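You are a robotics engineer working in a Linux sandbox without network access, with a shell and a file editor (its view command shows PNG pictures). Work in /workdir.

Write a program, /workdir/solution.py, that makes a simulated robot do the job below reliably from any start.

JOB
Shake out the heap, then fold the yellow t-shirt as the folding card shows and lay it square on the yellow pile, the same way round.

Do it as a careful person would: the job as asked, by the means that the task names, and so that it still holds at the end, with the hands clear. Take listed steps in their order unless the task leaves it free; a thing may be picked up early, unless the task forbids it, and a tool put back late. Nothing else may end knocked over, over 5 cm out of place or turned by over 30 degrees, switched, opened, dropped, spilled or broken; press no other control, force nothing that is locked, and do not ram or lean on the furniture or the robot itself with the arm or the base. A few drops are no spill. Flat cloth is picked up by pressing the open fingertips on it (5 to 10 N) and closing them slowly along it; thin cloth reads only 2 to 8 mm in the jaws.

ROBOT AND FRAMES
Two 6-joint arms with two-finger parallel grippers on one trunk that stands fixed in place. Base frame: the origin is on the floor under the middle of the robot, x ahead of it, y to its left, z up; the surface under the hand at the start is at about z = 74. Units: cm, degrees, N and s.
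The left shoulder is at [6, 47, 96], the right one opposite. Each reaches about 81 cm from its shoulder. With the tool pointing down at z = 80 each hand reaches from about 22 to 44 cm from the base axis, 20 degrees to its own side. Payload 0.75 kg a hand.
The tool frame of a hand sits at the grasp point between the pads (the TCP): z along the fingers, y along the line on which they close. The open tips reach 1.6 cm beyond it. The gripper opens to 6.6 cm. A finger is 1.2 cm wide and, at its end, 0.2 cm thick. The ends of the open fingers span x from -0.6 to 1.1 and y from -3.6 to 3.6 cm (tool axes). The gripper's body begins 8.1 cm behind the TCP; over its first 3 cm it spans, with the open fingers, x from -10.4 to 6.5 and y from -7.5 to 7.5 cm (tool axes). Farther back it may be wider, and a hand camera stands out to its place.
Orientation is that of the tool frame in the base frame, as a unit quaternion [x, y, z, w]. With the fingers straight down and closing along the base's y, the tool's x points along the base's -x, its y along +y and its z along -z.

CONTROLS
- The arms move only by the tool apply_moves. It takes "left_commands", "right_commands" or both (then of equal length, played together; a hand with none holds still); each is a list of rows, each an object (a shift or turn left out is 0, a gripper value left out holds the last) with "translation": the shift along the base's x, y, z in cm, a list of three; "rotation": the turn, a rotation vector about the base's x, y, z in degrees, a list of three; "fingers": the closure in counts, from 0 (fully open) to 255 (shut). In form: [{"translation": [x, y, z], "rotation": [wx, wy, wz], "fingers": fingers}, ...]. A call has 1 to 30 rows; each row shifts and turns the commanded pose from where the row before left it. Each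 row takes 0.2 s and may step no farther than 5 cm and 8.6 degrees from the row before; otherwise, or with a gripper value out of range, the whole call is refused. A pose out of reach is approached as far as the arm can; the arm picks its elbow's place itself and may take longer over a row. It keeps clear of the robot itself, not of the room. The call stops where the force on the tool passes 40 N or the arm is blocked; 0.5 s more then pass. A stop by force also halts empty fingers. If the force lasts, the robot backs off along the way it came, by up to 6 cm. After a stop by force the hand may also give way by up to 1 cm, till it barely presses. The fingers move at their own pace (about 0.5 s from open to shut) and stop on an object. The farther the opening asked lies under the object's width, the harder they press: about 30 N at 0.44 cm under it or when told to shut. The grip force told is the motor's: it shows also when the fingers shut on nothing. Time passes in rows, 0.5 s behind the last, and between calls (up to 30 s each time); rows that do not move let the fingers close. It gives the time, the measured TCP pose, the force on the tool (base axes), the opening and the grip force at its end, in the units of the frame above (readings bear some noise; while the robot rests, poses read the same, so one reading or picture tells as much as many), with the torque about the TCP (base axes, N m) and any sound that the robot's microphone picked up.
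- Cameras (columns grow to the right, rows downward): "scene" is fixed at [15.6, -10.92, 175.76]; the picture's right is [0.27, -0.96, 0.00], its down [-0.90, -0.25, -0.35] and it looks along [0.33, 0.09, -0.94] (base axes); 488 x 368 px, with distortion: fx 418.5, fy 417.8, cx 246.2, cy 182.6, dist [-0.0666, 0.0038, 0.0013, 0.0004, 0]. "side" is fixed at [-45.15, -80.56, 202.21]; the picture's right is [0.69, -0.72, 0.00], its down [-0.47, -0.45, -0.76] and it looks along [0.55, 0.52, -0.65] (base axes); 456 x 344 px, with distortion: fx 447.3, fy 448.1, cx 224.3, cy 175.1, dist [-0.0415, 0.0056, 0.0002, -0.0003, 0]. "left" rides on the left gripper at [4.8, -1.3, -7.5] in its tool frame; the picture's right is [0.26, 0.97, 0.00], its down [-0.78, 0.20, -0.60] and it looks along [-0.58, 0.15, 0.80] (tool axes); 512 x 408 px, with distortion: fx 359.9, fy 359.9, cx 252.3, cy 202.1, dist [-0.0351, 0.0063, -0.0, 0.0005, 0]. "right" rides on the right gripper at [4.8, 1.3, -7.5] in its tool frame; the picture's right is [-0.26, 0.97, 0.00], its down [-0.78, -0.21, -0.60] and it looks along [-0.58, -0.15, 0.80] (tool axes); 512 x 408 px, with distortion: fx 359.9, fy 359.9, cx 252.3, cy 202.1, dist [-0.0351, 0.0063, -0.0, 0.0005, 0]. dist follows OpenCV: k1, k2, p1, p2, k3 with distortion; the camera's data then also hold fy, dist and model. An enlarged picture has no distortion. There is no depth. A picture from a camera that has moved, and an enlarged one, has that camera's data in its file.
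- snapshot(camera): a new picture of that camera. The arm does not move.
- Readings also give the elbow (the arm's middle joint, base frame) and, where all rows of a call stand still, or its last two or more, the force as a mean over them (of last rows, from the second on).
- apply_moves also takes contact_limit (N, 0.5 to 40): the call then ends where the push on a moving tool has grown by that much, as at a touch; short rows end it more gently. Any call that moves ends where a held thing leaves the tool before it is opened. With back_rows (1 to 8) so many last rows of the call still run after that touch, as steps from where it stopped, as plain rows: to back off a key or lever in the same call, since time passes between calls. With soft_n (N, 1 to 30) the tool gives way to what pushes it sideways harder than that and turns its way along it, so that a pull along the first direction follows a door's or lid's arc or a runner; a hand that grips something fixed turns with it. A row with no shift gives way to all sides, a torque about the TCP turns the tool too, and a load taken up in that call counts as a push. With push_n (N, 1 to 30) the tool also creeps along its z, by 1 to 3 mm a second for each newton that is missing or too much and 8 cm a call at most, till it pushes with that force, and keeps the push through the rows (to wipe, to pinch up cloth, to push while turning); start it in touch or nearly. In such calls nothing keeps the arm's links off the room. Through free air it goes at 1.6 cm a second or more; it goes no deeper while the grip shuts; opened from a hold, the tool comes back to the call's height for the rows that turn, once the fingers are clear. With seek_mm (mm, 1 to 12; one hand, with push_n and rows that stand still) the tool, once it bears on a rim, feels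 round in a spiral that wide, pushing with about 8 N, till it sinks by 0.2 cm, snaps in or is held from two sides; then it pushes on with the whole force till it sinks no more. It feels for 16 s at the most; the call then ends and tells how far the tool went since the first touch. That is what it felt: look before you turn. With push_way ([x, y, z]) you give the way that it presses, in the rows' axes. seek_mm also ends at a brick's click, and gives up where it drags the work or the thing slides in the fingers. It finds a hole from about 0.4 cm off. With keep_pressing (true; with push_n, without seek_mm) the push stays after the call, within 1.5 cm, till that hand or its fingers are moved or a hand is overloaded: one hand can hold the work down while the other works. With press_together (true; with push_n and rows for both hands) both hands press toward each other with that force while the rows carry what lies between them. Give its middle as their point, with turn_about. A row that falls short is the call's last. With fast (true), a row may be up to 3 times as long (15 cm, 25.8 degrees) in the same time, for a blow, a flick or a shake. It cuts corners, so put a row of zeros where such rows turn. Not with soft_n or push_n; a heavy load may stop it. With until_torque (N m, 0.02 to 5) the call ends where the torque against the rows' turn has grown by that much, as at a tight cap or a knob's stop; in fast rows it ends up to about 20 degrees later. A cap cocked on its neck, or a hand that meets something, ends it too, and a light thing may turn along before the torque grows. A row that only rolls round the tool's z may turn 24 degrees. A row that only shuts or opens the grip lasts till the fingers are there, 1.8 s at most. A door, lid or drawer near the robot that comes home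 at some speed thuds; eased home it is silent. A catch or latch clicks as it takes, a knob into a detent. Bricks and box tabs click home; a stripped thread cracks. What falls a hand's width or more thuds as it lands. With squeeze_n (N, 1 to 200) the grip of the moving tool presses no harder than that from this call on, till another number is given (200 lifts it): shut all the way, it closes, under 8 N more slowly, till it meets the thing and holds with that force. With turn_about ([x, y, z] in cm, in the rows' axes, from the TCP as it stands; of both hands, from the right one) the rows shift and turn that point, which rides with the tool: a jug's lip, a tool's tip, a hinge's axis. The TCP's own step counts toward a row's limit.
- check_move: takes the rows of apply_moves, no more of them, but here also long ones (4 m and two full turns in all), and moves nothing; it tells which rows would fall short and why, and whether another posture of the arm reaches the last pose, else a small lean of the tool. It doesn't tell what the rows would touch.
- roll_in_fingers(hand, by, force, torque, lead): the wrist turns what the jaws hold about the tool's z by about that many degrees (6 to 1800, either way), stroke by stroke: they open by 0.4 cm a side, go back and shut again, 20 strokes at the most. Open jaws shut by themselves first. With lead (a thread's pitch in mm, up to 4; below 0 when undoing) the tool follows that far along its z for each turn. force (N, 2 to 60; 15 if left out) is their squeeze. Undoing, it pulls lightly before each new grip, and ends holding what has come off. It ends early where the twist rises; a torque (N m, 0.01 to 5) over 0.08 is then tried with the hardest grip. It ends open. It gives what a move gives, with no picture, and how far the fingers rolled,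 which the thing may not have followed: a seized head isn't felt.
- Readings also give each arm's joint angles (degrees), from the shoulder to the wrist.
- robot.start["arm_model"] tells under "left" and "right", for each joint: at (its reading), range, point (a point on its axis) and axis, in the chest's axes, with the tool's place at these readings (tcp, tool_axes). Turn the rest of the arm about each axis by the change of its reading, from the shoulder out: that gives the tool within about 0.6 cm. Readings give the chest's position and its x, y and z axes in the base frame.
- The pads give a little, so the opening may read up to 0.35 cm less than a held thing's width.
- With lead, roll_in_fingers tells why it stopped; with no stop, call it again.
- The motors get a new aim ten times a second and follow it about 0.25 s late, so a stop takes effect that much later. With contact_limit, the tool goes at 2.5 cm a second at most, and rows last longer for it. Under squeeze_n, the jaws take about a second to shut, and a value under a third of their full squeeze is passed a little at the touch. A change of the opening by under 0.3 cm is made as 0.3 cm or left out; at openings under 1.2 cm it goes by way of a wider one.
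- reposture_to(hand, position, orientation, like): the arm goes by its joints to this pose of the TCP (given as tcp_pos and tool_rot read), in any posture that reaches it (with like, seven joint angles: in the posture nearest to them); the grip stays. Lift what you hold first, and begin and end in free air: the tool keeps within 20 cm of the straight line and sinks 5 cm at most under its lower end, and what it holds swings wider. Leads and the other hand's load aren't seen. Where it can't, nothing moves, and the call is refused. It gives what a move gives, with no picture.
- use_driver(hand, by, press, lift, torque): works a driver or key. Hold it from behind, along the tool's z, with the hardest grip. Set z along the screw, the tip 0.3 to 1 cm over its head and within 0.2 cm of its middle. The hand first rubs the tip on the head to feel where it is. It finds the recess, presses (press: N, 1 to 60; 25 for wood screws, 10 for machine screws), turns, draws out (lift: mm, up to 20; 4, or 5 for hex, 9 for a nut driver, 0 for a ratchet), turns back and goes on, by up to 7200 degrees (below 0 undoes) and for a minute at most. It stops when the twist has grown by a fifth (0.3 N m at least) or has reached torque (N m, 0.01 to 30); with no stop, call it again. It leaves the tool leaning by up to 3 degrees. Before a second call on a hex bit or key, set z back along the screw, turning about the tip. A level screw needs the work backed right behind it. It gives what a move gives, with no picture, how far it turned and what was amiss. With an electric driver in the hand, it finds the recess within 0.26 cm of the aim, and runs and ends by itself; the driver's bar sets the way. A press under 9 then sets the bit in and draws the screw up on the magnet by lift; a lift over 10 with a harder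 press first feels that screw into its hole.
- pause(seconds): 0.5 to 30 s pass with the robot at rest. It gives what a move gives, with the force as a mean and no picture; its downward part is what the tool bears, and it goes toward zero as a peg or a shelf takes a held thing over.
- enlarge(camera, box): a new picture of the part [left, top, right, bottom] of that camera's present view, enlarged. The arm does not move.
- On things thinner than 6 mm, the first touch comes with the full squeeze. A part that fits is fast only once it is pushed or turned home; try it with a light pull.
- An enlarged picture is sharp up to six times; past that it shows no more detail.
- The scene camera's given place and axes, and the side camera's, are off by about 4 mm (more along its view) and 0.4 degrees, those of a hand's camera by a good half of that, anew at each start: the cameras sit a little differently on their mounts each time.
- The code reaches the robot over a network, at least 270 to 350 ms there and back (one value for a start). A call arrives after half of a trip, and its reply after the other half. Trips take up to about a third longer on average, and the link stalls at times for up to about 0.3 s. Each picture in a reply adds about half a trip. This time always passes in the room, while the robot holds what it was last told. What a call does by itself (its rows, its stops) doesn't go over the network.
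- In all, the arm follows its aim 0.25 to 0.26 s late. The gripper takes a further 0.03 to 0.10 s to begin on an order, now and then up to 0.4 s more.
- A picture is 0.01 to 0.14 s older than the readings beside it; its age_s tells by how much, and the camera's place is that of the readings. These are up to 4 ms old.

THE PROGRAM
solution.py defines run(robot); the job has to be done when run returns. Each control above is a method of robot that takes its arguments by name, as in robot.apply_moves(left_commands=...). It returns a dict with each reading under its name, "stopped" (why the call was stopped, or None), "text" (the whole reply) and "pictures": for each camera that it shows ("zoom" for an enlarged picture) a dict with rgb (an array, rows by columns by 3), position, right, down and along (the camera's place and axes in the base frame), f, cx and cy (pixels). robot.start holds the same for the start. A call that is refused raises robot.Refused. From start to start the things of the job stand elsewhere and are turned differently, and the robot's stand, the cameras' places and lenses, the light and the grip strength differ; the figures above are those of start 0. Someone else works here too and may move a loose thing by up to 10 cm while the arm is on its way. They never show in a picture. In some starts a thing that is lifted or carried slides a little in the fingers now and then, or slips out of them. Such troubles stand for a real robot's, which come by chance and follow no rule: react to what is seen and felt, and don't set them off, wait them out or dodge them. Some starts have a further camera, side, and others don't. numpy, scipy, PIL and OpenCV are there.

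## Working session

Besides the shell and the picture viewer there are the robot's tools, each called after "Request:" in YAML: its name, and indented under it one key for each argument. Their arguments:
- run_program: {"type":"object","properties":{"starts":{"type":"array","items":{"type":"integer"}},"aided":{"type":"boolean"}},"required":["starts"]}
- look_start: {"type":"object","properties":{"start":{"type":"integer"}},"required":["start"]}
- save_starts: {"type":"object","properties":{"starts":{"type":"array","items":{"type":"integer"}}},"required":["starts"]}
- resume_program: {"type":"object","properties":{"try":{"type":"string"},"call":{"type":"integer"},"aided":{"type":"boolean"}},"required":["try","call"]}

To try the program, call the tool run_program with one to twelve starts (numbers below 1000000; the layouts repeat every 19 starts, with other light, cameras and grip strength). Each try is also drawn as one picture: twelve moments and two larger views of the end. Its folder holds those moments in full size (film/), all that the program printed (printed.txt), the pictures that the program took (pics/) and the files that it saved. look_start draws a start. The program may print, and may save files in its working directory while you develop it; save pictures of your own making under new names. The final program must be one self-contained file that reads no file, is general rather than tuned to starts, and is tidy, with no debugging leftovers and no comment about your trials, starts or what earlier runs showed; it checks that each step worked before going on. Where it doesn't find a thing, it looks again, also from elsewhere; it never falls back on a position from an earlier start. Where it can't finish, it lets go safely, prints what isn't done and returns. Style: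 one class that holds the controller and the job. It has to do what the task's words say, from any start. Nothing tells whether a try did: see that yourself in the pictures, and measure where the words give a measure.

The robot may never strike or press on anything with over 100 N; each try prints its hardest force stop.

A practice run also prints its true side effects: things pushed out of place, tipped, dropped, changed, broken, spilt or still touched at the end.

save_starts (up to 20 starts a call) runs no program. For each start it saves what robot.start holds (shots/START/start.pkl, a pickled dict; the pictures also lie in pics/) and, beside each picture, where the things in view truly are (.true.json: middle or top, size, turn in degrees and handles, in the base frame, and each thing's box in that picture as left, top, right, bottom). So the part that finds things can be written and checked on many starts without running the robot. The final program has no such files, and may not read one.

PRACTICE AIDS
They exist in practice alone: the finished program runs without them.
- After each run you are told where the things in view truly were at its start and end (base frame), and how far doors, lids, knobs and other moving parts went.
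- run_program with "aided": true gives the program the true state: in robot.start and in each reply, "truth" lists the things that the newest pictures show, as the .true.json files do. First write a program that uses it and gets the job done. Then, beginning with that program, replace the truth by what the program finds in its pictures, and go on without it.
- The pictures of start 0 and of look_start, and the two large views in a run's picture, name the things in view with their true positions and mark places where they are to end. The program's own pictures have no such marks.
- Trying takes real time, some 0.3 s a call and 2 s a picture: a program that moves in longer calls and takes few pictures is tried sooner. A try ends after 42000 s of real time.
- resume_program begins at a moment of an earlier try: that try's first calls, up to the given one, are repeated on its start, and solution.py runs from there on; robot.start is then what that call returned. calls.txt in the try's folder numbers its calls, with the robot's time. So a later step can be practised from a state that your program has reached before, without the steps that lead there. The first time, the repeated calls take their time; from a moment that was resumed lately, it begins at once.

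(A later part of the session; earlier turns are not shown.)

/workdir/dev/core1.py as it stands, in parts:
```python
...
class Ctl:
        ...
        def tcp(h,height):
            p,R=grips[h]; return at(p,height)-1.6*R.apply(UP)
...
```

View /workdir/tmp/a.png

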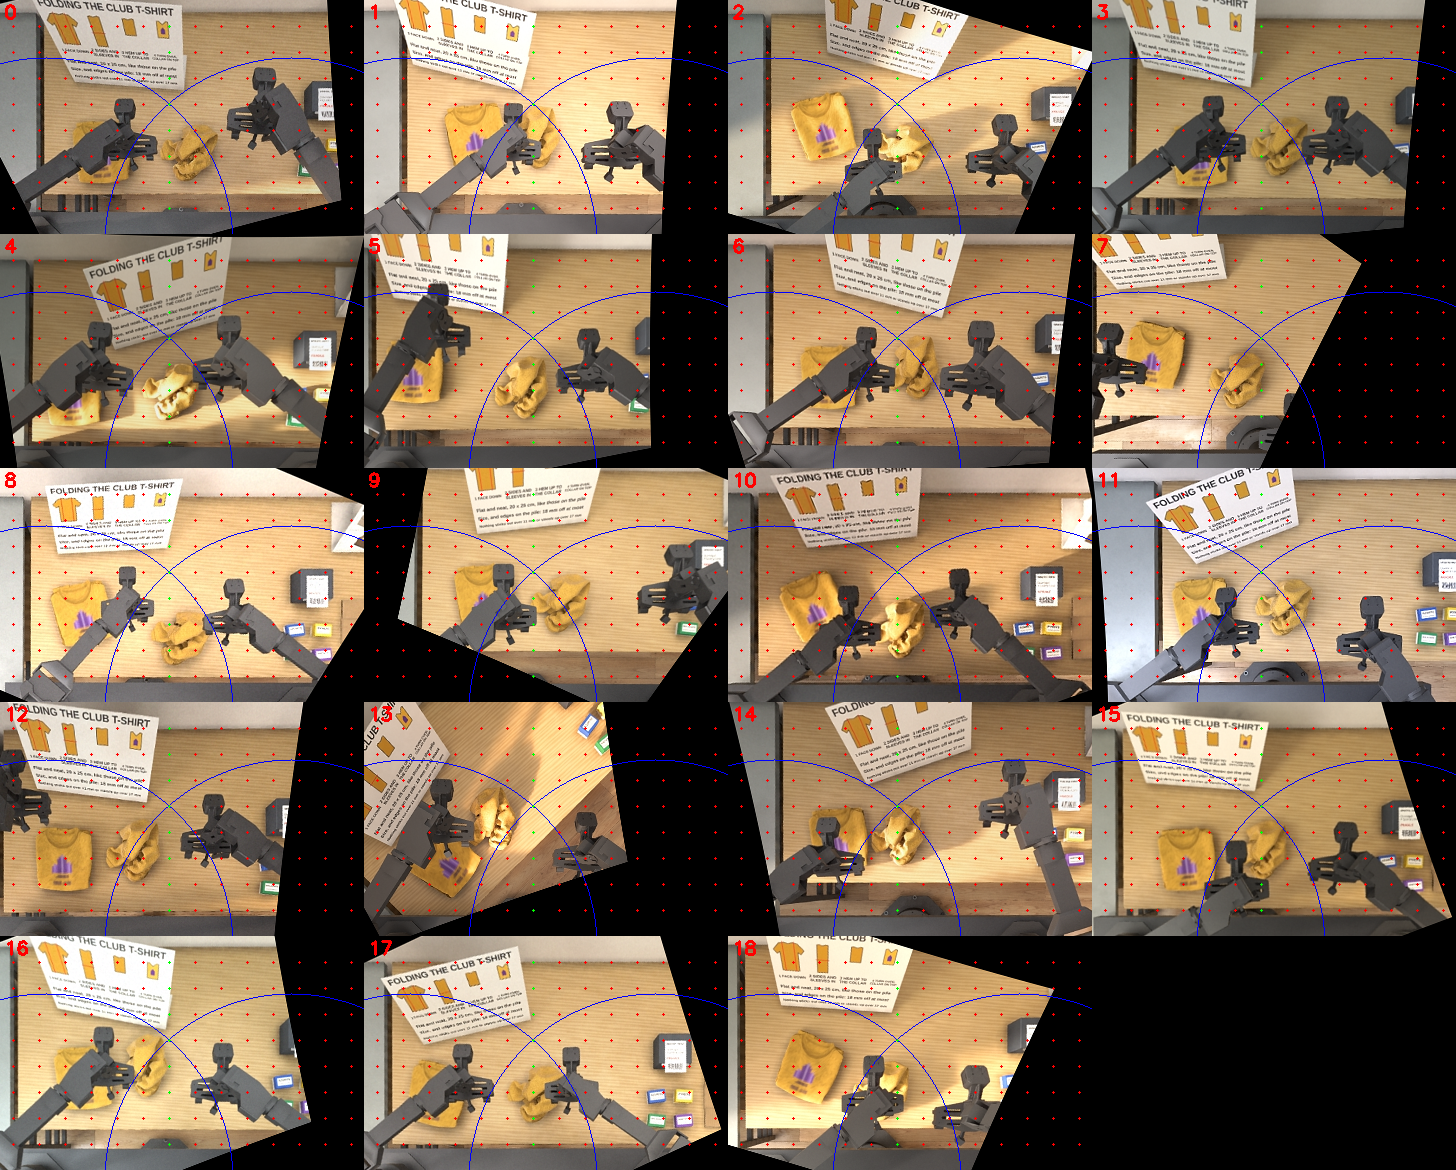

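```bash
cd /workdir; python3 - <<'E'
import pickle,json
st=pickle.load(open('shots/0/start.pkl','rb'))
print([k for k in st]); print(json.dumps(st['arm_model']['right']))
for t in json.load(open('shots/0/pics/000_scene.true.json'))['things']: print(t)
E
cat dev/e4.py; cut -c1-200 runs/007_start26/log.txt | grep -v "  T " | head -70
```

```text
['stopped', 'text', 'time_s', 'left_tcp_pos', 'left_tool_rot', 'left_contact_force', 'left_wrist_torque', 'left_gripper_width', 'left_grasp_force', 'left_joint angles', 'left_elbow', 'right_tcp_pos', 'right_tool_rot', 'right_contact_force', 'right_wrist_torque', 'right_gripper_width', 'right_grasp_force', 'right_joint angles', 'right_elbow', 'chest position', 'chest axes', 'pictures', 'arm_model']
{"at": [34.48, 5.26, 0.0, 85.12, 0.01, 90.83, 34.19], "range": [[-175.0, 175.0], [-104.0, 70.0], [0.0, 0.0], [2.0, 178.0], [-175.0, 175.0], [-105.0, 126.0], [-175.0, 175.0]], "point": [[6.0, -47.0, -4.81], [6.0, -47.0, 0.0], [6.0, -47.0, 0.0], [13.15, -42.09, 29.33], [29.64, -30.76, 29.2], [37.88, -25.1, 29.13], [37.7, -25.22, 18.66]], "axis": [[0.0, 0.0, 1.0], [-0.5662, 0.8243, 0.0], [0.0, 0.0, 0.0], [-0.5662, 0.8243, 0.0], [0.8243, 0.5662, -0.0066], [-0.5662, 0.8243, 0.0002], [-0.0174, -0.0118, -0.9998]], "slides": [false, false, false, false, false, false, false], "tcp": [37.54, -25.34, 9.16], "tool_axes": [[-0.9999, -0.0042, 0.0167], [-0.0043, 0.9999, -0.0117], [-0.0166, -0.0118, -0.9998]]}
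{'name': 'yellow t-shirt', 'centre': [40.8, -9.1, 77.5], 'corners': [[29.8, -4.6, 74.3], [44.7, -18.4, 80.0], [50.4, -10.7, 77.1], [40.8, 3.2, 74.5]], 'top_z': 84.3, 'own_corners': [[42.4, -15.5, 74.1], [38.4, -9.7, 74.1], [43.3, 1.2, 74.1], [45.0, -7.3, 74.1]], 'lies_open': 0.17, 'neck': [43.2, -7.9, 81.6], 'box': [217, 191, 311, 270]}
{'name': 'folded yellow t-shirt', 'centre': [40.5, 24.6, 77.1], 'size': [21.5, 24.4, 2.1], 'yaw': -85.0, 'tilt': 0, 'foot_top_z': [76.1, 78.1], 'box': [89, 147, 175, 242]}
{'name': 'folded yellow t-shirt', 'centre': [41.7, 25.4, 75.0], 'size': [21.5, 24.4, 2.1], 'yaw': -88.0, 'tilt': 0, 'foot_top_z': [73.8, 76.2]}
{'name': 'malachite box', 'centre': [33.5, -52.6, 75.7], 'size': [6.2, 4.6, 3.4], 'yaw': -96.0, 'tilt': 0, 'foot_top_z': [74.0, 77.4], 'box': [421, 290, 444, 318]}
{'name': 'azurite box', 'centre': [42.7, -52.6, 75.7], 'size': [6.2, 4.6, 3.4], 'yaw': -83.0, 'tilt': 0, 'foot_top_z': [74.0, 77.4]}
{'name': 'folding card', 'centre': [73.0, 14.4, 88.5], 'size': [42.0, 13.6, 29.0], 'yaw': -95.0, 'tilt': 0, 'foot_top_z': [74.0, 103.0], 'box': [121, -3, 301, 143]}
def run(robot):
    c=Ctl(robot)
    T={t['name']:t for t in robot.start['truth'][::-1]}
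    heap=np.array(T['yellow t-shirt']['centre'][:2]); pile=np.array(T['folded yellow t-shirt']['centre'][:2])
    c.park(); c.snap()
    out=[]
    P={'right':[(33,-24,0),(33,-24,35),(48,-26,0),(48,-26,35),(60,-22,0),(60,-22,35),(67,-22,0),(58,-8,35),(60,0,35)],'left':[(32,20,0),(32,20,35),(47,20,35),(59,18,0),(59,18,35),(62,8,0),(58,-4,0),(30,-18,0)]}
    for h in ('right','left'):
        for x,y,least in P[h]:
            p=np.array([x,y])
            if np.linalg.norm(p-heap)<15 or np.linalg.norm(p-pile)<18: continue
            R=c.reach(h,at(p,75.5),least=least,most=48,limit=58)
            if R is None: continue
            z=R.apply(UP); tip=at(p,74)
            a=tip+UP*12-1.6*z
            c.go('over',**{h:(a,c.reach(h,a,least=np.degrees(np.arccos(min(1,-z[2]))),limit=58),255)})
            c.go('down',v=4,**{h:(tip+UP*1.5-1.6*z,R)})
            row=[]
            for d in (0.5,0,-.4,-.8,-1.2):
                c.path([{h:(tip+UP*d-1.6*z,)},{h:(),'n':2}],tag='press')
                row.append((d,round(c.pos(h)[2]+1.6*z[2]-74,2),c.r[h+'_contact_force'][2]))
                if d==-.4:
                    t=c.pos(h)+1.6*c.rot(h).apply(UP)
                    pics={'scene':c.zoom_at(t,7)}
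                    sd=robot.start['pictures']['side']; u,v=project(sd,t)
                    if 20<u<436 and 20<v<324: pics['side']=c.call('enlarge',camera='side',box=[int(u-20),int(v-15),int(u+20),int(v+15)])['pictures']['zoom']
                    pics['hand']=c.snap(h)
                    out.append(dict(h=h,p=p,lean=np.degrees(np.arccos(min(1,-z[2]))),tip=t,pics=pics,pos=c.pos(h),quat=c.r[h+'_tool_rot']))
            print(h[0],p,round(out[-1]['lean']),' '.join(f'{a}:{b}/{f}' for a,b,f in row),file=open('press.txt','a'))
            c.go('up',**{h:(a,c.reach(h,a,least=out[-1]['lean'],limit=58))})
        c.park(h)
    out.append(dict(zoom=c.zoom_on([[22,50,74],[22,-48,74],[75,50,74],[75,-48,74]])))
    pickle.dump(out,open('out.pkl','wb'))
[1] park wall 2 t 2.4  
     l [19.92, 61.51, 104.18] err [-0.08 -0.49  0.18] [-0. -0.  0.] F [-0.9, -0.5, -1.1] w 6.6 0.1 q [-47 -30   0 122   0  88   0]
     r [19.59, -65.3, 104.58] err [-0.41  0.7   0.58] [ 1. -1. -0.] F [-1.0, 1.4, -0.9] w 6.6 0.1 q [-54 -24   0 117   1  88  -1]
[3] over wall 5 t 6.1  
     r [32.45, -24.5, 88.13] err [-0.55 -0.5   0.53] [ 1.  1. -1.] F [-0.3, -2.1, -0.2] w 0.0 26.1 q [ 40   8   0 116   2  56  -1]
[4] down wall 6 t 7.5  
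     r [33.04, -24.04, 78.12] err [ 0.04 -0.04  1.02] [ 1.  0. -0.] F [0.2, -0.2, 1.5] w 0.0 26.0 q [ 40  22   0 120   2  38  -2]
[5] press wall 7 t 8.9  
     r [33.01, -24.06, 77.03] err [ 0.01 -0.06  0.93] [ 1.  0. -0.] F [0.5, 0.4, 0.2] w 0.0 25.8 q [ 40  24   0 120   2  36  -2]
[6] press wall 9 t 10.4  
     r [33.04, -24.06, 76.54] err [ 0.04 -0.06  0.94] [ 1.  0. -1.] F [0.6, 0.6, 1.1] w 0.0 25.3 q [ 40  24   0 120   2  35  -2]
[7] press wall 10 t 11.8  
     r [33.0, -24.09, 76.12] err [ 0.   -0.09  0.92] [ 1.  1. -1.] F [1.3, 0.3, 0.1] w 0.0 25.7 q [ 40  25   0 120   3  34  -2]
[10] press wall 13 t 14.2  
     r [32.96, -24.13, 75.73] err [-0.04 -0.13  0.93] [ 1.  1. -1.] F [0.0, -0.4, 0.5] w 0.0 25.7 q [ 40  26   0 120   3  34  -2]
[11] press wall 14 t 15.6  
     r [32.95, -24.1, 75.56] err [-0.05 -0.1   1.16] [ 1.  1. -0.] F [-1.7, -1.1, 8.8] w 0.0 26.0 q [ 40  26   0 120   3  34  -3]
[12] up wall 15 t 17.0  
     r [32.51, -24.34, 87.45] err [-0.49 -0.34 -0.15] [1. 2. 0.] F [-0.3, -1.3, -2.1] w 0.0 25.6 q [ 40   9   0 116   2  56  -2]
[13] over wall 17 t 18.9  
     r [32.01, -24.43, 87.83] err [-0.29  0.17  0.52] [0. 1. 2.] F [0.7, 1.7, -2.1] w 0.0 25.8 q [ 40  -6   0 143  15   9 -16]
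[14] down wall 18 t 20.3  
     r [32.41, -24.63, 85.82] err [ 0.11 -0.03  9.01] [1. 0. 0.] F [1.1, 0.3, 1.2] w 0.0 26.0 q [ 40  -2   0 145  39   2 -39]
[15] press wall 19 t 21.7  
     r [32.27, -24.62, 85.37] err [-0.03 -0.02  9.56] [0. 1. 0.] F [0.2, 0.1, 0.5] w 0.0 25.8 q [ 40  -1   0 145  43   2 -44]
[16] press wall 20 t 23.1  
     r [32.27, -24.68, 85.14] err [-0.03 -0.08  9.83] [ 0.  1. -0.] F [0.4, 0.4, 0.4] w 0.0 26.1 q [ 40   0   0 145  46   1 -46]
[17] press wall 21 t 24.6  
     r [32.29, -24.68, 85.0] err [-1.000e-02 -8.000e-02  1.009e+01] [0. 1. 0.] F [-0.2, -0.3, 0.8] w 0.0 26.0 q [ 40   0   0 145  46   1 -46]
[20] press wall 24 t 27.0  
     r [32.24, -24.7, 84.88] err [-0.06 -0.1  10.37] [-0.  1. -0.] F [0.8, -1.3, 0.8] w 0.0 25.6 q [ 40   0   0 145  47   1 -47]
[21] press wall 25 t 29.0  
     r [32.17, -24.63, 84.5] err [-0.13 -0.03 10.39] [-1.  1.  0.] F [-0.3, -1.3, 0.5] w 0.0 25.5 q [ 40   1   0 145  47   0 -47]
[22] up wall 27 t 31.2  
     r [31.87, -24.8, 96.54] err [-0.43 -0.2   9.23] [-1.  2.  0.] F [0.8, -0.1, -1.5] w 0.0 26.2 q [ 41 -18   0 134   0  32   0]
[23] over wall 28 t 33.0  
     r [47.4, -25.83, 97.26] err [-0.6   0.17  9.66] [-1.  2.  1.] F [-3.3, -2.6, -0.7] w 0.0 25.8 q [27 23  0 74  0 84  0]
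[24] down wall 29 t 34.5  
     r [47.74, -25.68, 87.47] err [-0.26  0.32 10.37] [-0.  1.  1.] F [1.0, 0.5, -0.4] w 0.0 26.1 q [27 29  0 85  0 68  0]
[25] press wall 30 t 35.9  
     r [47.82, -25.67, 86.38] err [-0.18  0.33 10.28] [-0.  1.  1.] F [1.4, 0.2, 0.9] w 0.0 25.8 q [27 30  0 85  0 66  0]
[26] press wall 31 t 37.3  
     r [47.85, -25.67, 85.86] err [-0.15  0.33 10.26] [-0.  1.  1.] F [0.4, 1.3, 0.5] w 0.0 25.9 q [27 30  0 86  0 65  0]
[27] press wall 33 t 38.8  
     r [47.74, -25.72, 85.42] err [-0.26  0.28 10.22] [-0.  1.  1.] F [-0.3, 0.1, 0.9] w 0.0 26.2 q [27 30  0 86  0 64  0]
[30] press wall 36 t 41.2  
     r [47.82, -25.68, 85.11] err [-0.18  0.32 10.31] [-0.  1.  1.] F [-0.4, 0.3, 0.6] w 0.0 25.7 q [27 31  0 86  0 64  0]
[31] press wall 37 t 42.6  
     r [47.8, -25.73, 84.7] err [-0.2   0.27 10.3 ] [-0.  1.  1.] F [0.7, -0.5, 1.9] w 0.0 26.0 q [27 31  0 86  0 63  0]
[32] up wall 38 t 44.0  
     r [47.55, -25.79, 96.26] err [-0.45  0.21  8.66] [-1.  3.  1.] F [0.0, -0.1, -1.3] w 0.0 26.3 q [27 25  0 74  0 84  0]
[33] over wall 39 t 46.0  
     r [47.08, -26.16, 96.73] err [-0.1   0.25  9.42] [-1.  2.  0.] F [3.4, 2.2, -1.1] w 0.0 25.7 q [ 27   4   0 110   0  34   0]
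[34] down wall 41 t 47.4  
     r [46.93, -26.16, 87.27] err [-0.25  0.25 10.46] [-0.  1.  0.] F [0.0, 0.8, 0.3] w 0.0 25.7 q [ 27  13   0 119   0  14   0]
[35] press wall 42 t 48.8  
     r [46.98, -26.17, 86.2] err [-0.2   0.24 10.39] [-1.  1.  0.] F [0.3, 0.3, 1.1] w 0.0 25.6 q [ 27  14   0 120   0  12   0]
[36] press wall 43 t 50.3  
     r [47.01, -26.18, 85.69] err [-0.17  0.23 10.38] [-1.  1.  0.] F [0.4, 0.6, 1.3] w 0.0 26.1 q [ 27  15   0 120   0  11   0]
[37] press wall 44 t 51.7  
     r [46.97, -26.21, 85.32] err [-0.21  0.2  10.41] [-1.  1.  0.] F [0.2, 1.3, 1.8] w 0.0 25.7 q [ 27  16   0 120   0  10   0]
[40] press wall 47 t 54.1  
     r [47.0, -26.21, 84.8] err [-0.18  0.2  10.29] [-1.  1.  0.] F [0.4, 0.5, 1.6] w 0.0 26.2 q [ 27  16   0 120   0  10   0]
[41] press wall 48 t 55.5  
     r [47.03, -26.19, 84.43] err [-0.15  0.22 10.32] [-1.  1.  0.] F [-0.6, 0.6, 0.8] w 0.0 25.5 q [ 27  17   0 120   0   9   0]
[42] up wall 49 t 56.9  
     r [46.57, -26.31, 95.99] err [-0.61  0.1   8.68] [-1.  2.  1.] F [-0.3, 0.2, -2.0] w 0.0 25.6 q [ 27   3   0 112   0  33   0]
[43] over wall 50 t 58.6  
     r [59.1, -21.71, 96.95] err [-0.75  0.36  9.36] [-0.  1.  1.] F [-4.5, -1.9, -1.2] w 0.0 26.1 q [25 52  0 25  0 96  0]
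[44] down wall 51 t 60.1  
```

```bash
mkdir -p /workdir/dev && cd /workdir && cat > dev/core2.py <<'E'
import time, os, sys, pickle
import numpy as np, cv2
from scipy import ndimage
from scipy.spatial.transform import Rotation as Rot

HANDS=('left','right')
TABLE=74.0
UP=np.array([0,0,1.])
SHOULDER={'left':np.array([6,47,96.]),'right':np.array([6,-47,96.])}
UPPER_ARM,FOREARM,HAND,TIP=30.6,30.0,20.0,1.6
DOWN=Rot.from_quat([0,1,0,0])
def norm(v): return np.linalg.norm(v,axis=-1)
def unit(v):
    v=np.asarray(v,float); return v/norm(v)
def heading(deg): return np.stack([np.cos(np.radians(deg)),np.sin(np.radians(deg))],-1)
def bearing(v): return np.degrees(np.arctan2(v[1],v[0]))
def wrap(a,period=360): return (a+period/2)%period-period/2
def at(p,z): return np.array([p[0],p[1],z],float)
def swing(tilt):
    tilt=np.asarray(tilt,float)
    return Rot.from_rotvec(np.stack([tilt[...,1],-tilt[...,0],0*tilt[...,0]],-1),degrees=True)
def orientation(q): return swing(q[3:5])*Rot.from_euler('z',q[5],degrees=True)*DOWN
def arm_can(h,tip,tilts,stretch=57.5):
    d=swing(tilts).apply(-UP)
    w=tip-(HAND+TIP)*d-SHOULDER[h]; r=norm(w); flat=norm(w[...,:2])
    pitch=np.arctan2(w[...,2],flat)-np.arccos(np.clip((FOREARM**2+r*r-UPPER_ARM**2)/(2*FOREARM*r),-1,1))
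    out=(d[...,:2]*w[...,:2]).sum(-1)/flat
    along=out*np.cos(pitch)+d[...,2]*np.sin(pitch); below=out*np.sin(pitch)-d[...,2]*np.cos(pitch)
    return (r<=stretch)&(flat>14)&(along<np.cos(np.radians(15)))&(along>-.4)&(below>0)
LEANS=np.array(sorted(np.arange(-60,130.5,.5),key=abs))
def within_reach(h,q):
    q=np.array(q,float)
    for _ in range(200):
        tilts=q[3:5]+LEANS[:,None]*unit(q[:2]-SHOULDER[h][:2])
        for stretch in(57.5,58.2,58.8):
            ok=arm_can(h,q[:3],tilts,stretch)
            if ok.any():
                q[3:5]=tilts[ok.argmax()]; return q
        away=q[:3]-SHOULDER[h]
        q[:2]-=.25*unit(away[:2])*np.sign(norm(away)-45)
    return q
def project(pic, P):
    d=np.asarray(P,float)-np.asarray(pic['position'])
    z=d@np.asarray(pic['along']); x=d@np.asarray(pic['right'])/z; y=d@np.asarray(pic['down'])/z
    if pic.get('dist') is not None:
        k1,k2,p1,p2,k3=pic['dist']; r2=x*x+y*y; g=1+k1*r2+k2*r2*r2+k3*r2**3
        x,y=x*g+2*p1*x*y+p2*(r2+2*x*x), y*g+p1*(r2+2*y*y)+2*p2*x*y
    return np.stack([pic['f']*x+pic['cx'], pic.get('fy',pic['f'])*y+pic['cy']],-1)
X1,Y1,PX,NR,NC=90.,60.,5,400,600
def cell(p): p=np.asarray(p,float); return np.stack([(Y1-p[...,1])*PX,(X1-p[...,0])*PX],-1)
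def place(c): c=np.asarray(c,float); return np.stack([X1-c[...,1]/PX,Y1-c[...,0]/PX],-1)
GRID=place(np.stack(np.meshgrid(np.arange(NC),np.arange(NR)),-1))
def ortho(pic,z=TABLE+.4):
    uv=project(pic,np.dstack([GRID,np.full(GRID.shape[:2],z)])).astype(np.float32)
    return cv2.remap(pic['rgb'],uv[...,0],uv[...,1],cv2.INTER_LINEAR)
def chroma(im):
    im=cv2.GaussianBlur(im.astype(np.float32),(0,0),.8)+4
    return np.log(im[...,0]*im[...,1])/2-np.log(im[...,2])
def disc(r): n=2*int(round(r*PX))+1; return cv2.getStructuringElement(cv2.MORPH_ELLIPSE,(n,n))
def counts(opening): return int(round(255*(1-opening/6.6)))

class Ctl:
    def __init__(s,robot):
        s.robot=robot; s.r=robot.start; s.t0=time.time(); s.n=0; s.nv=0
        s.aim={}; s.cmd={}
        for h in HANDS: s.sync(h)
        s.lf=open('log.txt','w',buffering=1)
        s.scene=None; s.mode=0
    def say(s,*a): print(*a,file=s.lf)
    def rot(s,h): return Rot.from_quat(s.r[h+'_tool_rot'])
    def tip(s,h): return np.array(s.r[h+'_tcp_pos'])+TIP*s.rot(h).apply(UP)
    def width(s,h): return s.r[h+'_gripper_width']
    def radial(s,h,p): return bearing(np.asarray(p)[:2]-SHOULDER[h][:2])
    def sync(s,h):
        d=s.rot(h).apply(UP); tilt=d[:2]/max(norm(d[:2]),1e-9)*np.degrees(np.arctan2(norm(d[:2]),-d[2]))
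        az=s.radial(h,s.tip(h))
        twist=az+wrap(bearing((swing(tilt).inv()*s.rot(h)).apply([-1,0,0]))-az)
        s.cmd[h]=np.r_[s.tip(h),tilt,twist]; s.aim[h]=s.cmd[h].copy()
    def pose(s,h,p=None,z=None,tilt=None,twist=None):
        q=s.aim[h].copy()
        if p is not None: q[:len(p)]=p
        if z is not None: q[2]=z
        if tilt is not None: q[3:5]=tilt
        if twist is not None: q[5]=twist
        return q
    def log(s,tag='',hands=HANDS):
        r=s.r
        s.say(f"[{s.n}] {tag} wall {time.time()-s.t0:.0f} t {r['time_s']}",r['stopped'] or '', r['text'].split('time_s')[0].strip()[:300] if not r['stopped'] else '')
        for h in hands:
            s.say('    ',h[0],np.round(s.tip(h),1),'err',np.round(s.tip(h)-s.cmd[h][:3],2),'lean',round(norm(s.cmd[h][3:5])),'clamp',round(norm(s.cmd[h][:3]-s.aim[h][:3]),1),'F',r[h+'_contact_force'],'w',r[h+'_gripper_width'],r[h+'_grasp_force'],'q',np.round(r[h+'_joint angles']).astype(int))
        for t in r.get('truth') or []:
            if t['name']=='yellow t-shirt':
                s.T=t; s.say('     T',t['own_corners'],'neck',t['neck'],'open',t['lies_open'],'top',t['top_z'])
    def call(s,name,**kw):
        r=getattr(s.robot,name)(**kw); s.n+=1
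        if 'left_tcp_pos' in r: s.r=r
        return r
    def rows(s,leg,hands,speed):
        """One leg (hand -> pose or list of poses; fingers, rows, speed) as rows for each hand."""
        speed=leg.get('speed',speed); turn=22 if speed>4.6 else 7.5
        keys={h:np.vstack([s.aim[h],leg.get(h,s.aim[h])]) for h in hands}
        n=max(int(max(norm(np.diff(k[:,:3],axis=0)).sum()/1.5,norm(np.diff(k[:,3:],axis=0)).sum()/4,len(k)))+1 for k in keys.values())
        def sample(k,where,grid): return np.stack([np.interp(where,grid,c) for c in k.T],-1)
        path={h:np.array([s.cmd[h]]+[within_reach(h,q) if h in leg else s.cmd[h] for q in sample(k,np.linspace(0,1,n+1)[1:],np.linspace(0,1,len(k)))]) for h,k in keys.items()}
        effort=np.max([np.maximum(norm(np.diff(p[:,:3],axis=0))/speed,(norm(np.diff(p[:,3:5],axis=0))+abs(np.diff(p[:,5])))/turn) for p in path.values()],0)
        effort=np.r_[0,np.cumsum(effort+1e-6)]
        m=max(int(np.ceil(effort[-1])),leg.get('rows',1)); out={}
        for h in hands:
            qs=sample(path[h],np.linspace(0,effort[-1],m+1),effort)
            R=[orientation(q) for q in qs]; tcp=[q[:3]-TIP*r.apply(UP) for q,r in zip(qs,R)]
            out[h]=[{'translation':(tcp[i+1]-tcp[i]).tolist(),'rotation':(R[i+1]*R[i].inv()).as_rotvec(degrees=True).tolist()} for i in range(m)]
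            opening=leg.get('open'); opening=opening.get(h) if isinstance(opening,dict) else opening
            if opening is not None: out[h][0]['fingers']=counts(opening)
            s.aim[h],s.cmd[h]=keys[h][-1].copy(),qs[-1]
        return out
    def move(s,*legs,speed=4.5,hands=None,tag='',**kw):
        hands=hands or [h for h in HANDS if any(h in leg for leg in legs)]
        parts=[s.rows(leg,hands,speed) for leg in legs]
        rows={h:sum((p[h] for p in parts),[]) for h in hands}
        if max(leg.get('speed',speed) for leg in legs)>4.6: kw['fast']=True
        for i in range(0,len(rows[hands[0]]),30):
            s.call('apply_moves',**{h+'_commands':rows[h][i:i+30] for h in hands},**kw)
            if s.r['stopped']: break
        s.log(tag,hands)
        for h in hands:
            if s.r['stopped'] or ('push_n' not in kw and norm(s.tip(h)-s.cmd[h][:3])>3.5):
                s.say('!! resync',h); s.sync(h)
        return not s.r['stopped']
    def snap(s,cam='scene'):
        p=s.call('snapshot',camera=cam)['pictures'][cam]
        if cam=='scene': s.scene=p
        return p
    def zoom_on(s,pts,cam='scene'):
        ref=s.robot.start['pictures'][cam] if s.scene is None or cam!='scene' else s.scene
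        uv=project(ref,np.array(pts,float)); H,W=ref['rgb'].shape[:2]
        lo=np.clip(uv.min(0),0,[W-8,H-8]); hi=np.clip(uv.max(0),lo+8,[W,H])
        return s.call('enlarge',camera=cam,box=[int(lo[0]),int(lo[1]),int(hi[0]),int(hi[1])])['pictures']['zoom']
    def zoom_at(s,p,half,cam='scene'):
        return s.zoom_on([at(np.asarray(p)[:2]+[i*half,j*half],p[2] if len(p)>2 else TABLE) for i,j in((1,0),(-1,0),(0,1),(0,-1))],cam)
    def save(s,name,im):
        s.nv+=1; cv2.imwrite(f'v{s.nv:02d}_{name}.png',im[:,:,::-1])
    def park(s,*hands):
        hands=hands or HANDS
        P={'left':[20,62,104],'right':[20,-66,104]}
        s.move({h:s.pose(h,z=max(s.aim[h][2],88)) for h in hands},{h:s.pose(h,P[h],tilt=0,twist=s.radial(h,P[h])) for h in hands},speed=12,tag='park')
    def grip_pose(s,h,p,across=None,z=TABLE,turn=0):
        """Fingertips level at p, closing as nearly along the bearing across as the arm allows."""
        az=s.radial(h,p); want=az if across is None else az+wrap(across-90-az-turn,180)+turn
        twist,lean=(g.ravel() for g in np.meshgrid(az+np.arange(-110,111,2.5),np.arange(-30,47.,1)))
        ok=arm_can(h,at(p,z),lean[:,None]*heading(twist),57.4)
        if not ok.any(): ok=arm_can(h,at(p,z),lean[:,None]*heading(twist),58.7)
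        if not ok.any(): return None
        k=np.argmin(np.where(ok,abs(twist-want)+.5*abs(lean),1e9))
        return np.r_[p[:2],z,lean[k]*heading(twist[k]),twist[k]]
    def pinch(s,grips,opening=3.5,force=6,clear=12):
        hands=list(grips)
        def above(d): return {h:grips[h]+[0,0,d,0,0,0] for h in hands}
        s.move(dict(above(clear),open=opening,speed=12),{'rows':1},dict(above(1.8),speed=3.5),tag='over')
        fix={h:s.aim[h]+np.r_[(s.cmd[h][:3]-s.tip(h))-[0,0,.9],0,0,0] for h in hands}
        side={h:np.r_[.06*heading(grips[h][5]),0,0,0,0] for h in hands}
        steps=[dict({h:fix[h]+side[h]*(k%2) for h in hands},open=w) for k,w in enumerate(np.linspace(opening,0,int(opening/.55)+1)[1:],1)]
        if s.mode==0:
            s.move(fix,{'rows':3},*steps,{'rows':2},push_n=force,push_way=[0,0,-1],tag='pinch0')
        elif s.mode==1:
            s.move(fix,{'rows':3},{'open':0},push_n=force,push_way=[0,0,-1],squeeze_n=60,tag='pinch1')
        else:
            s.move({h:fix[h]-[0,0,.9,0,0,0] for h in hands},{'rows':1},tag='press')
            for k in range(4):
                light=[h for h in hands if s.r[h+'_contact_force'][2]<3.5]
                if not light: break
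                s.move({h:s.aim[h]-[0,0,.4,0,0,0] for h in light},tag='press')
            fix={h:s.aim[h].copy() for h in hands}
            steps=[dict({h:fix[h]+side[h]*(k%2) for h in hands},open=w) for k,w in enumerate(np.linspace(opening,0,int(opening/.55)+1)[1:],1)]
            s.move(*steps,{'rows':1},tag='pinch2')
        if s.mode<2:
            for h in hands: s.cmd[h][2]=s.aim[h][2]=s.tip(h)[2]-.6
        return [h for h in hands if s.width(h)<.05]
    def release(s,*hands,opening=3.0,rise=8):
        s.move({'open':opening},{h:s.pose(h,z=s.aim[h][2]+rise) for h in hands},speed=3,tag='release')
E
```

```text
(no output)
```

```bash
cd /workdir; python3 - <<'E'
import json,glob,pickle,numpy as np
L={}
for s in list(range(38))+[45]:
    T=L.setdefault(s%19,{})
    for f in glob.glob(f'shots/{s}/pics/000_*.true.json'):
        for t in json.load(open(f))['things'][::-1]: T.setdefault(t['name'],t)
for l,T in L.items():
    print(l,[(n[:4],t['centre'][:2],t['size']if n[0] in 'l' else '') for n,t in T.items() if n in('malachite box','azurite box','label feeder')],'card',T['folding card']['centre'][:2] if 'folding card' in T else None,T.get('folding card',{}).get('yaw'))
E
```

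```text
0 [('azur', [42.7, -52.6], ''), ('mala', [33.5, -52.6], '')] card [73.0, 14.4] -95.0
1 [('azur', [42.7, -52.6], ''), ('mala', [33.5, -52.6], '')] card None None
2 [('azur', [42.7, -52.6], ''), ('mala', [33.5, -52.6], '')] card None None
3 [] card None None
4 [('azur', [37.7, -47.6], ''), ('mala', [28.5, -47.6], '')] card [67.6, 3.0] -74.0
5 [('azur', [42.7, -42.6], ''), ('mala', [33.5, -42.6], '')] card [79.0, 29.4] -98.0
6 [('azur', [42.7, -52.6], ''), ('mala', [33.5, -52.6], '')] card None None
7 [('mala', [38.5, -37.6], ''), ('azur', [47.7, -37.6], '')] card None None
8 [] card [75.4, 21.9] -87.0
9 [('azur', [47.7, -57.6], ''), ('mala', [38.5, -57.6], '')] card None None
10 [('labe', [53.6, -53.0], [12.0, 11.8, 7.5]), ('mala', [28.5, -47.6], ''), ('azur', [37.7, -47.6], '')] card [77.6, 14.0] -84.0
11 [('azur', [42.7, -62.6], ''), ('mala', [33.5, -62.6], '')] card [76.3, 7.4] -70.0
12 [('mala', [28.5, -37.6], ''), ('azur', [37.7, -37.6], '')] card [70.9, 28.2] -97.0
13 [] card [65.2, 48.2] -33.0
14 [('labe', [63.6, -63.0], [12.0, 11.8, 7.5]), ('azur', [47.7, -57.6], ''), ('mala', [38.5, -57.6], '')] card None None
15 [('azur', [37.7, -47.6], '')] card None None
16 [('azur', [42.7, -42.6], ''), ('mala', [33.5, -42.6], '')] card [73.7, 20.7] -101.0
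17 [('azur', [37.7, -47.6], ''), ('mala', [28.5, -47.6], '')] card [69.3, 21.8] -77.0
18 [('azur', [42.7, -42.6], ''), ('mala', [33.5, -42.6], '')] card [77.1, 22.8] -94.0
```

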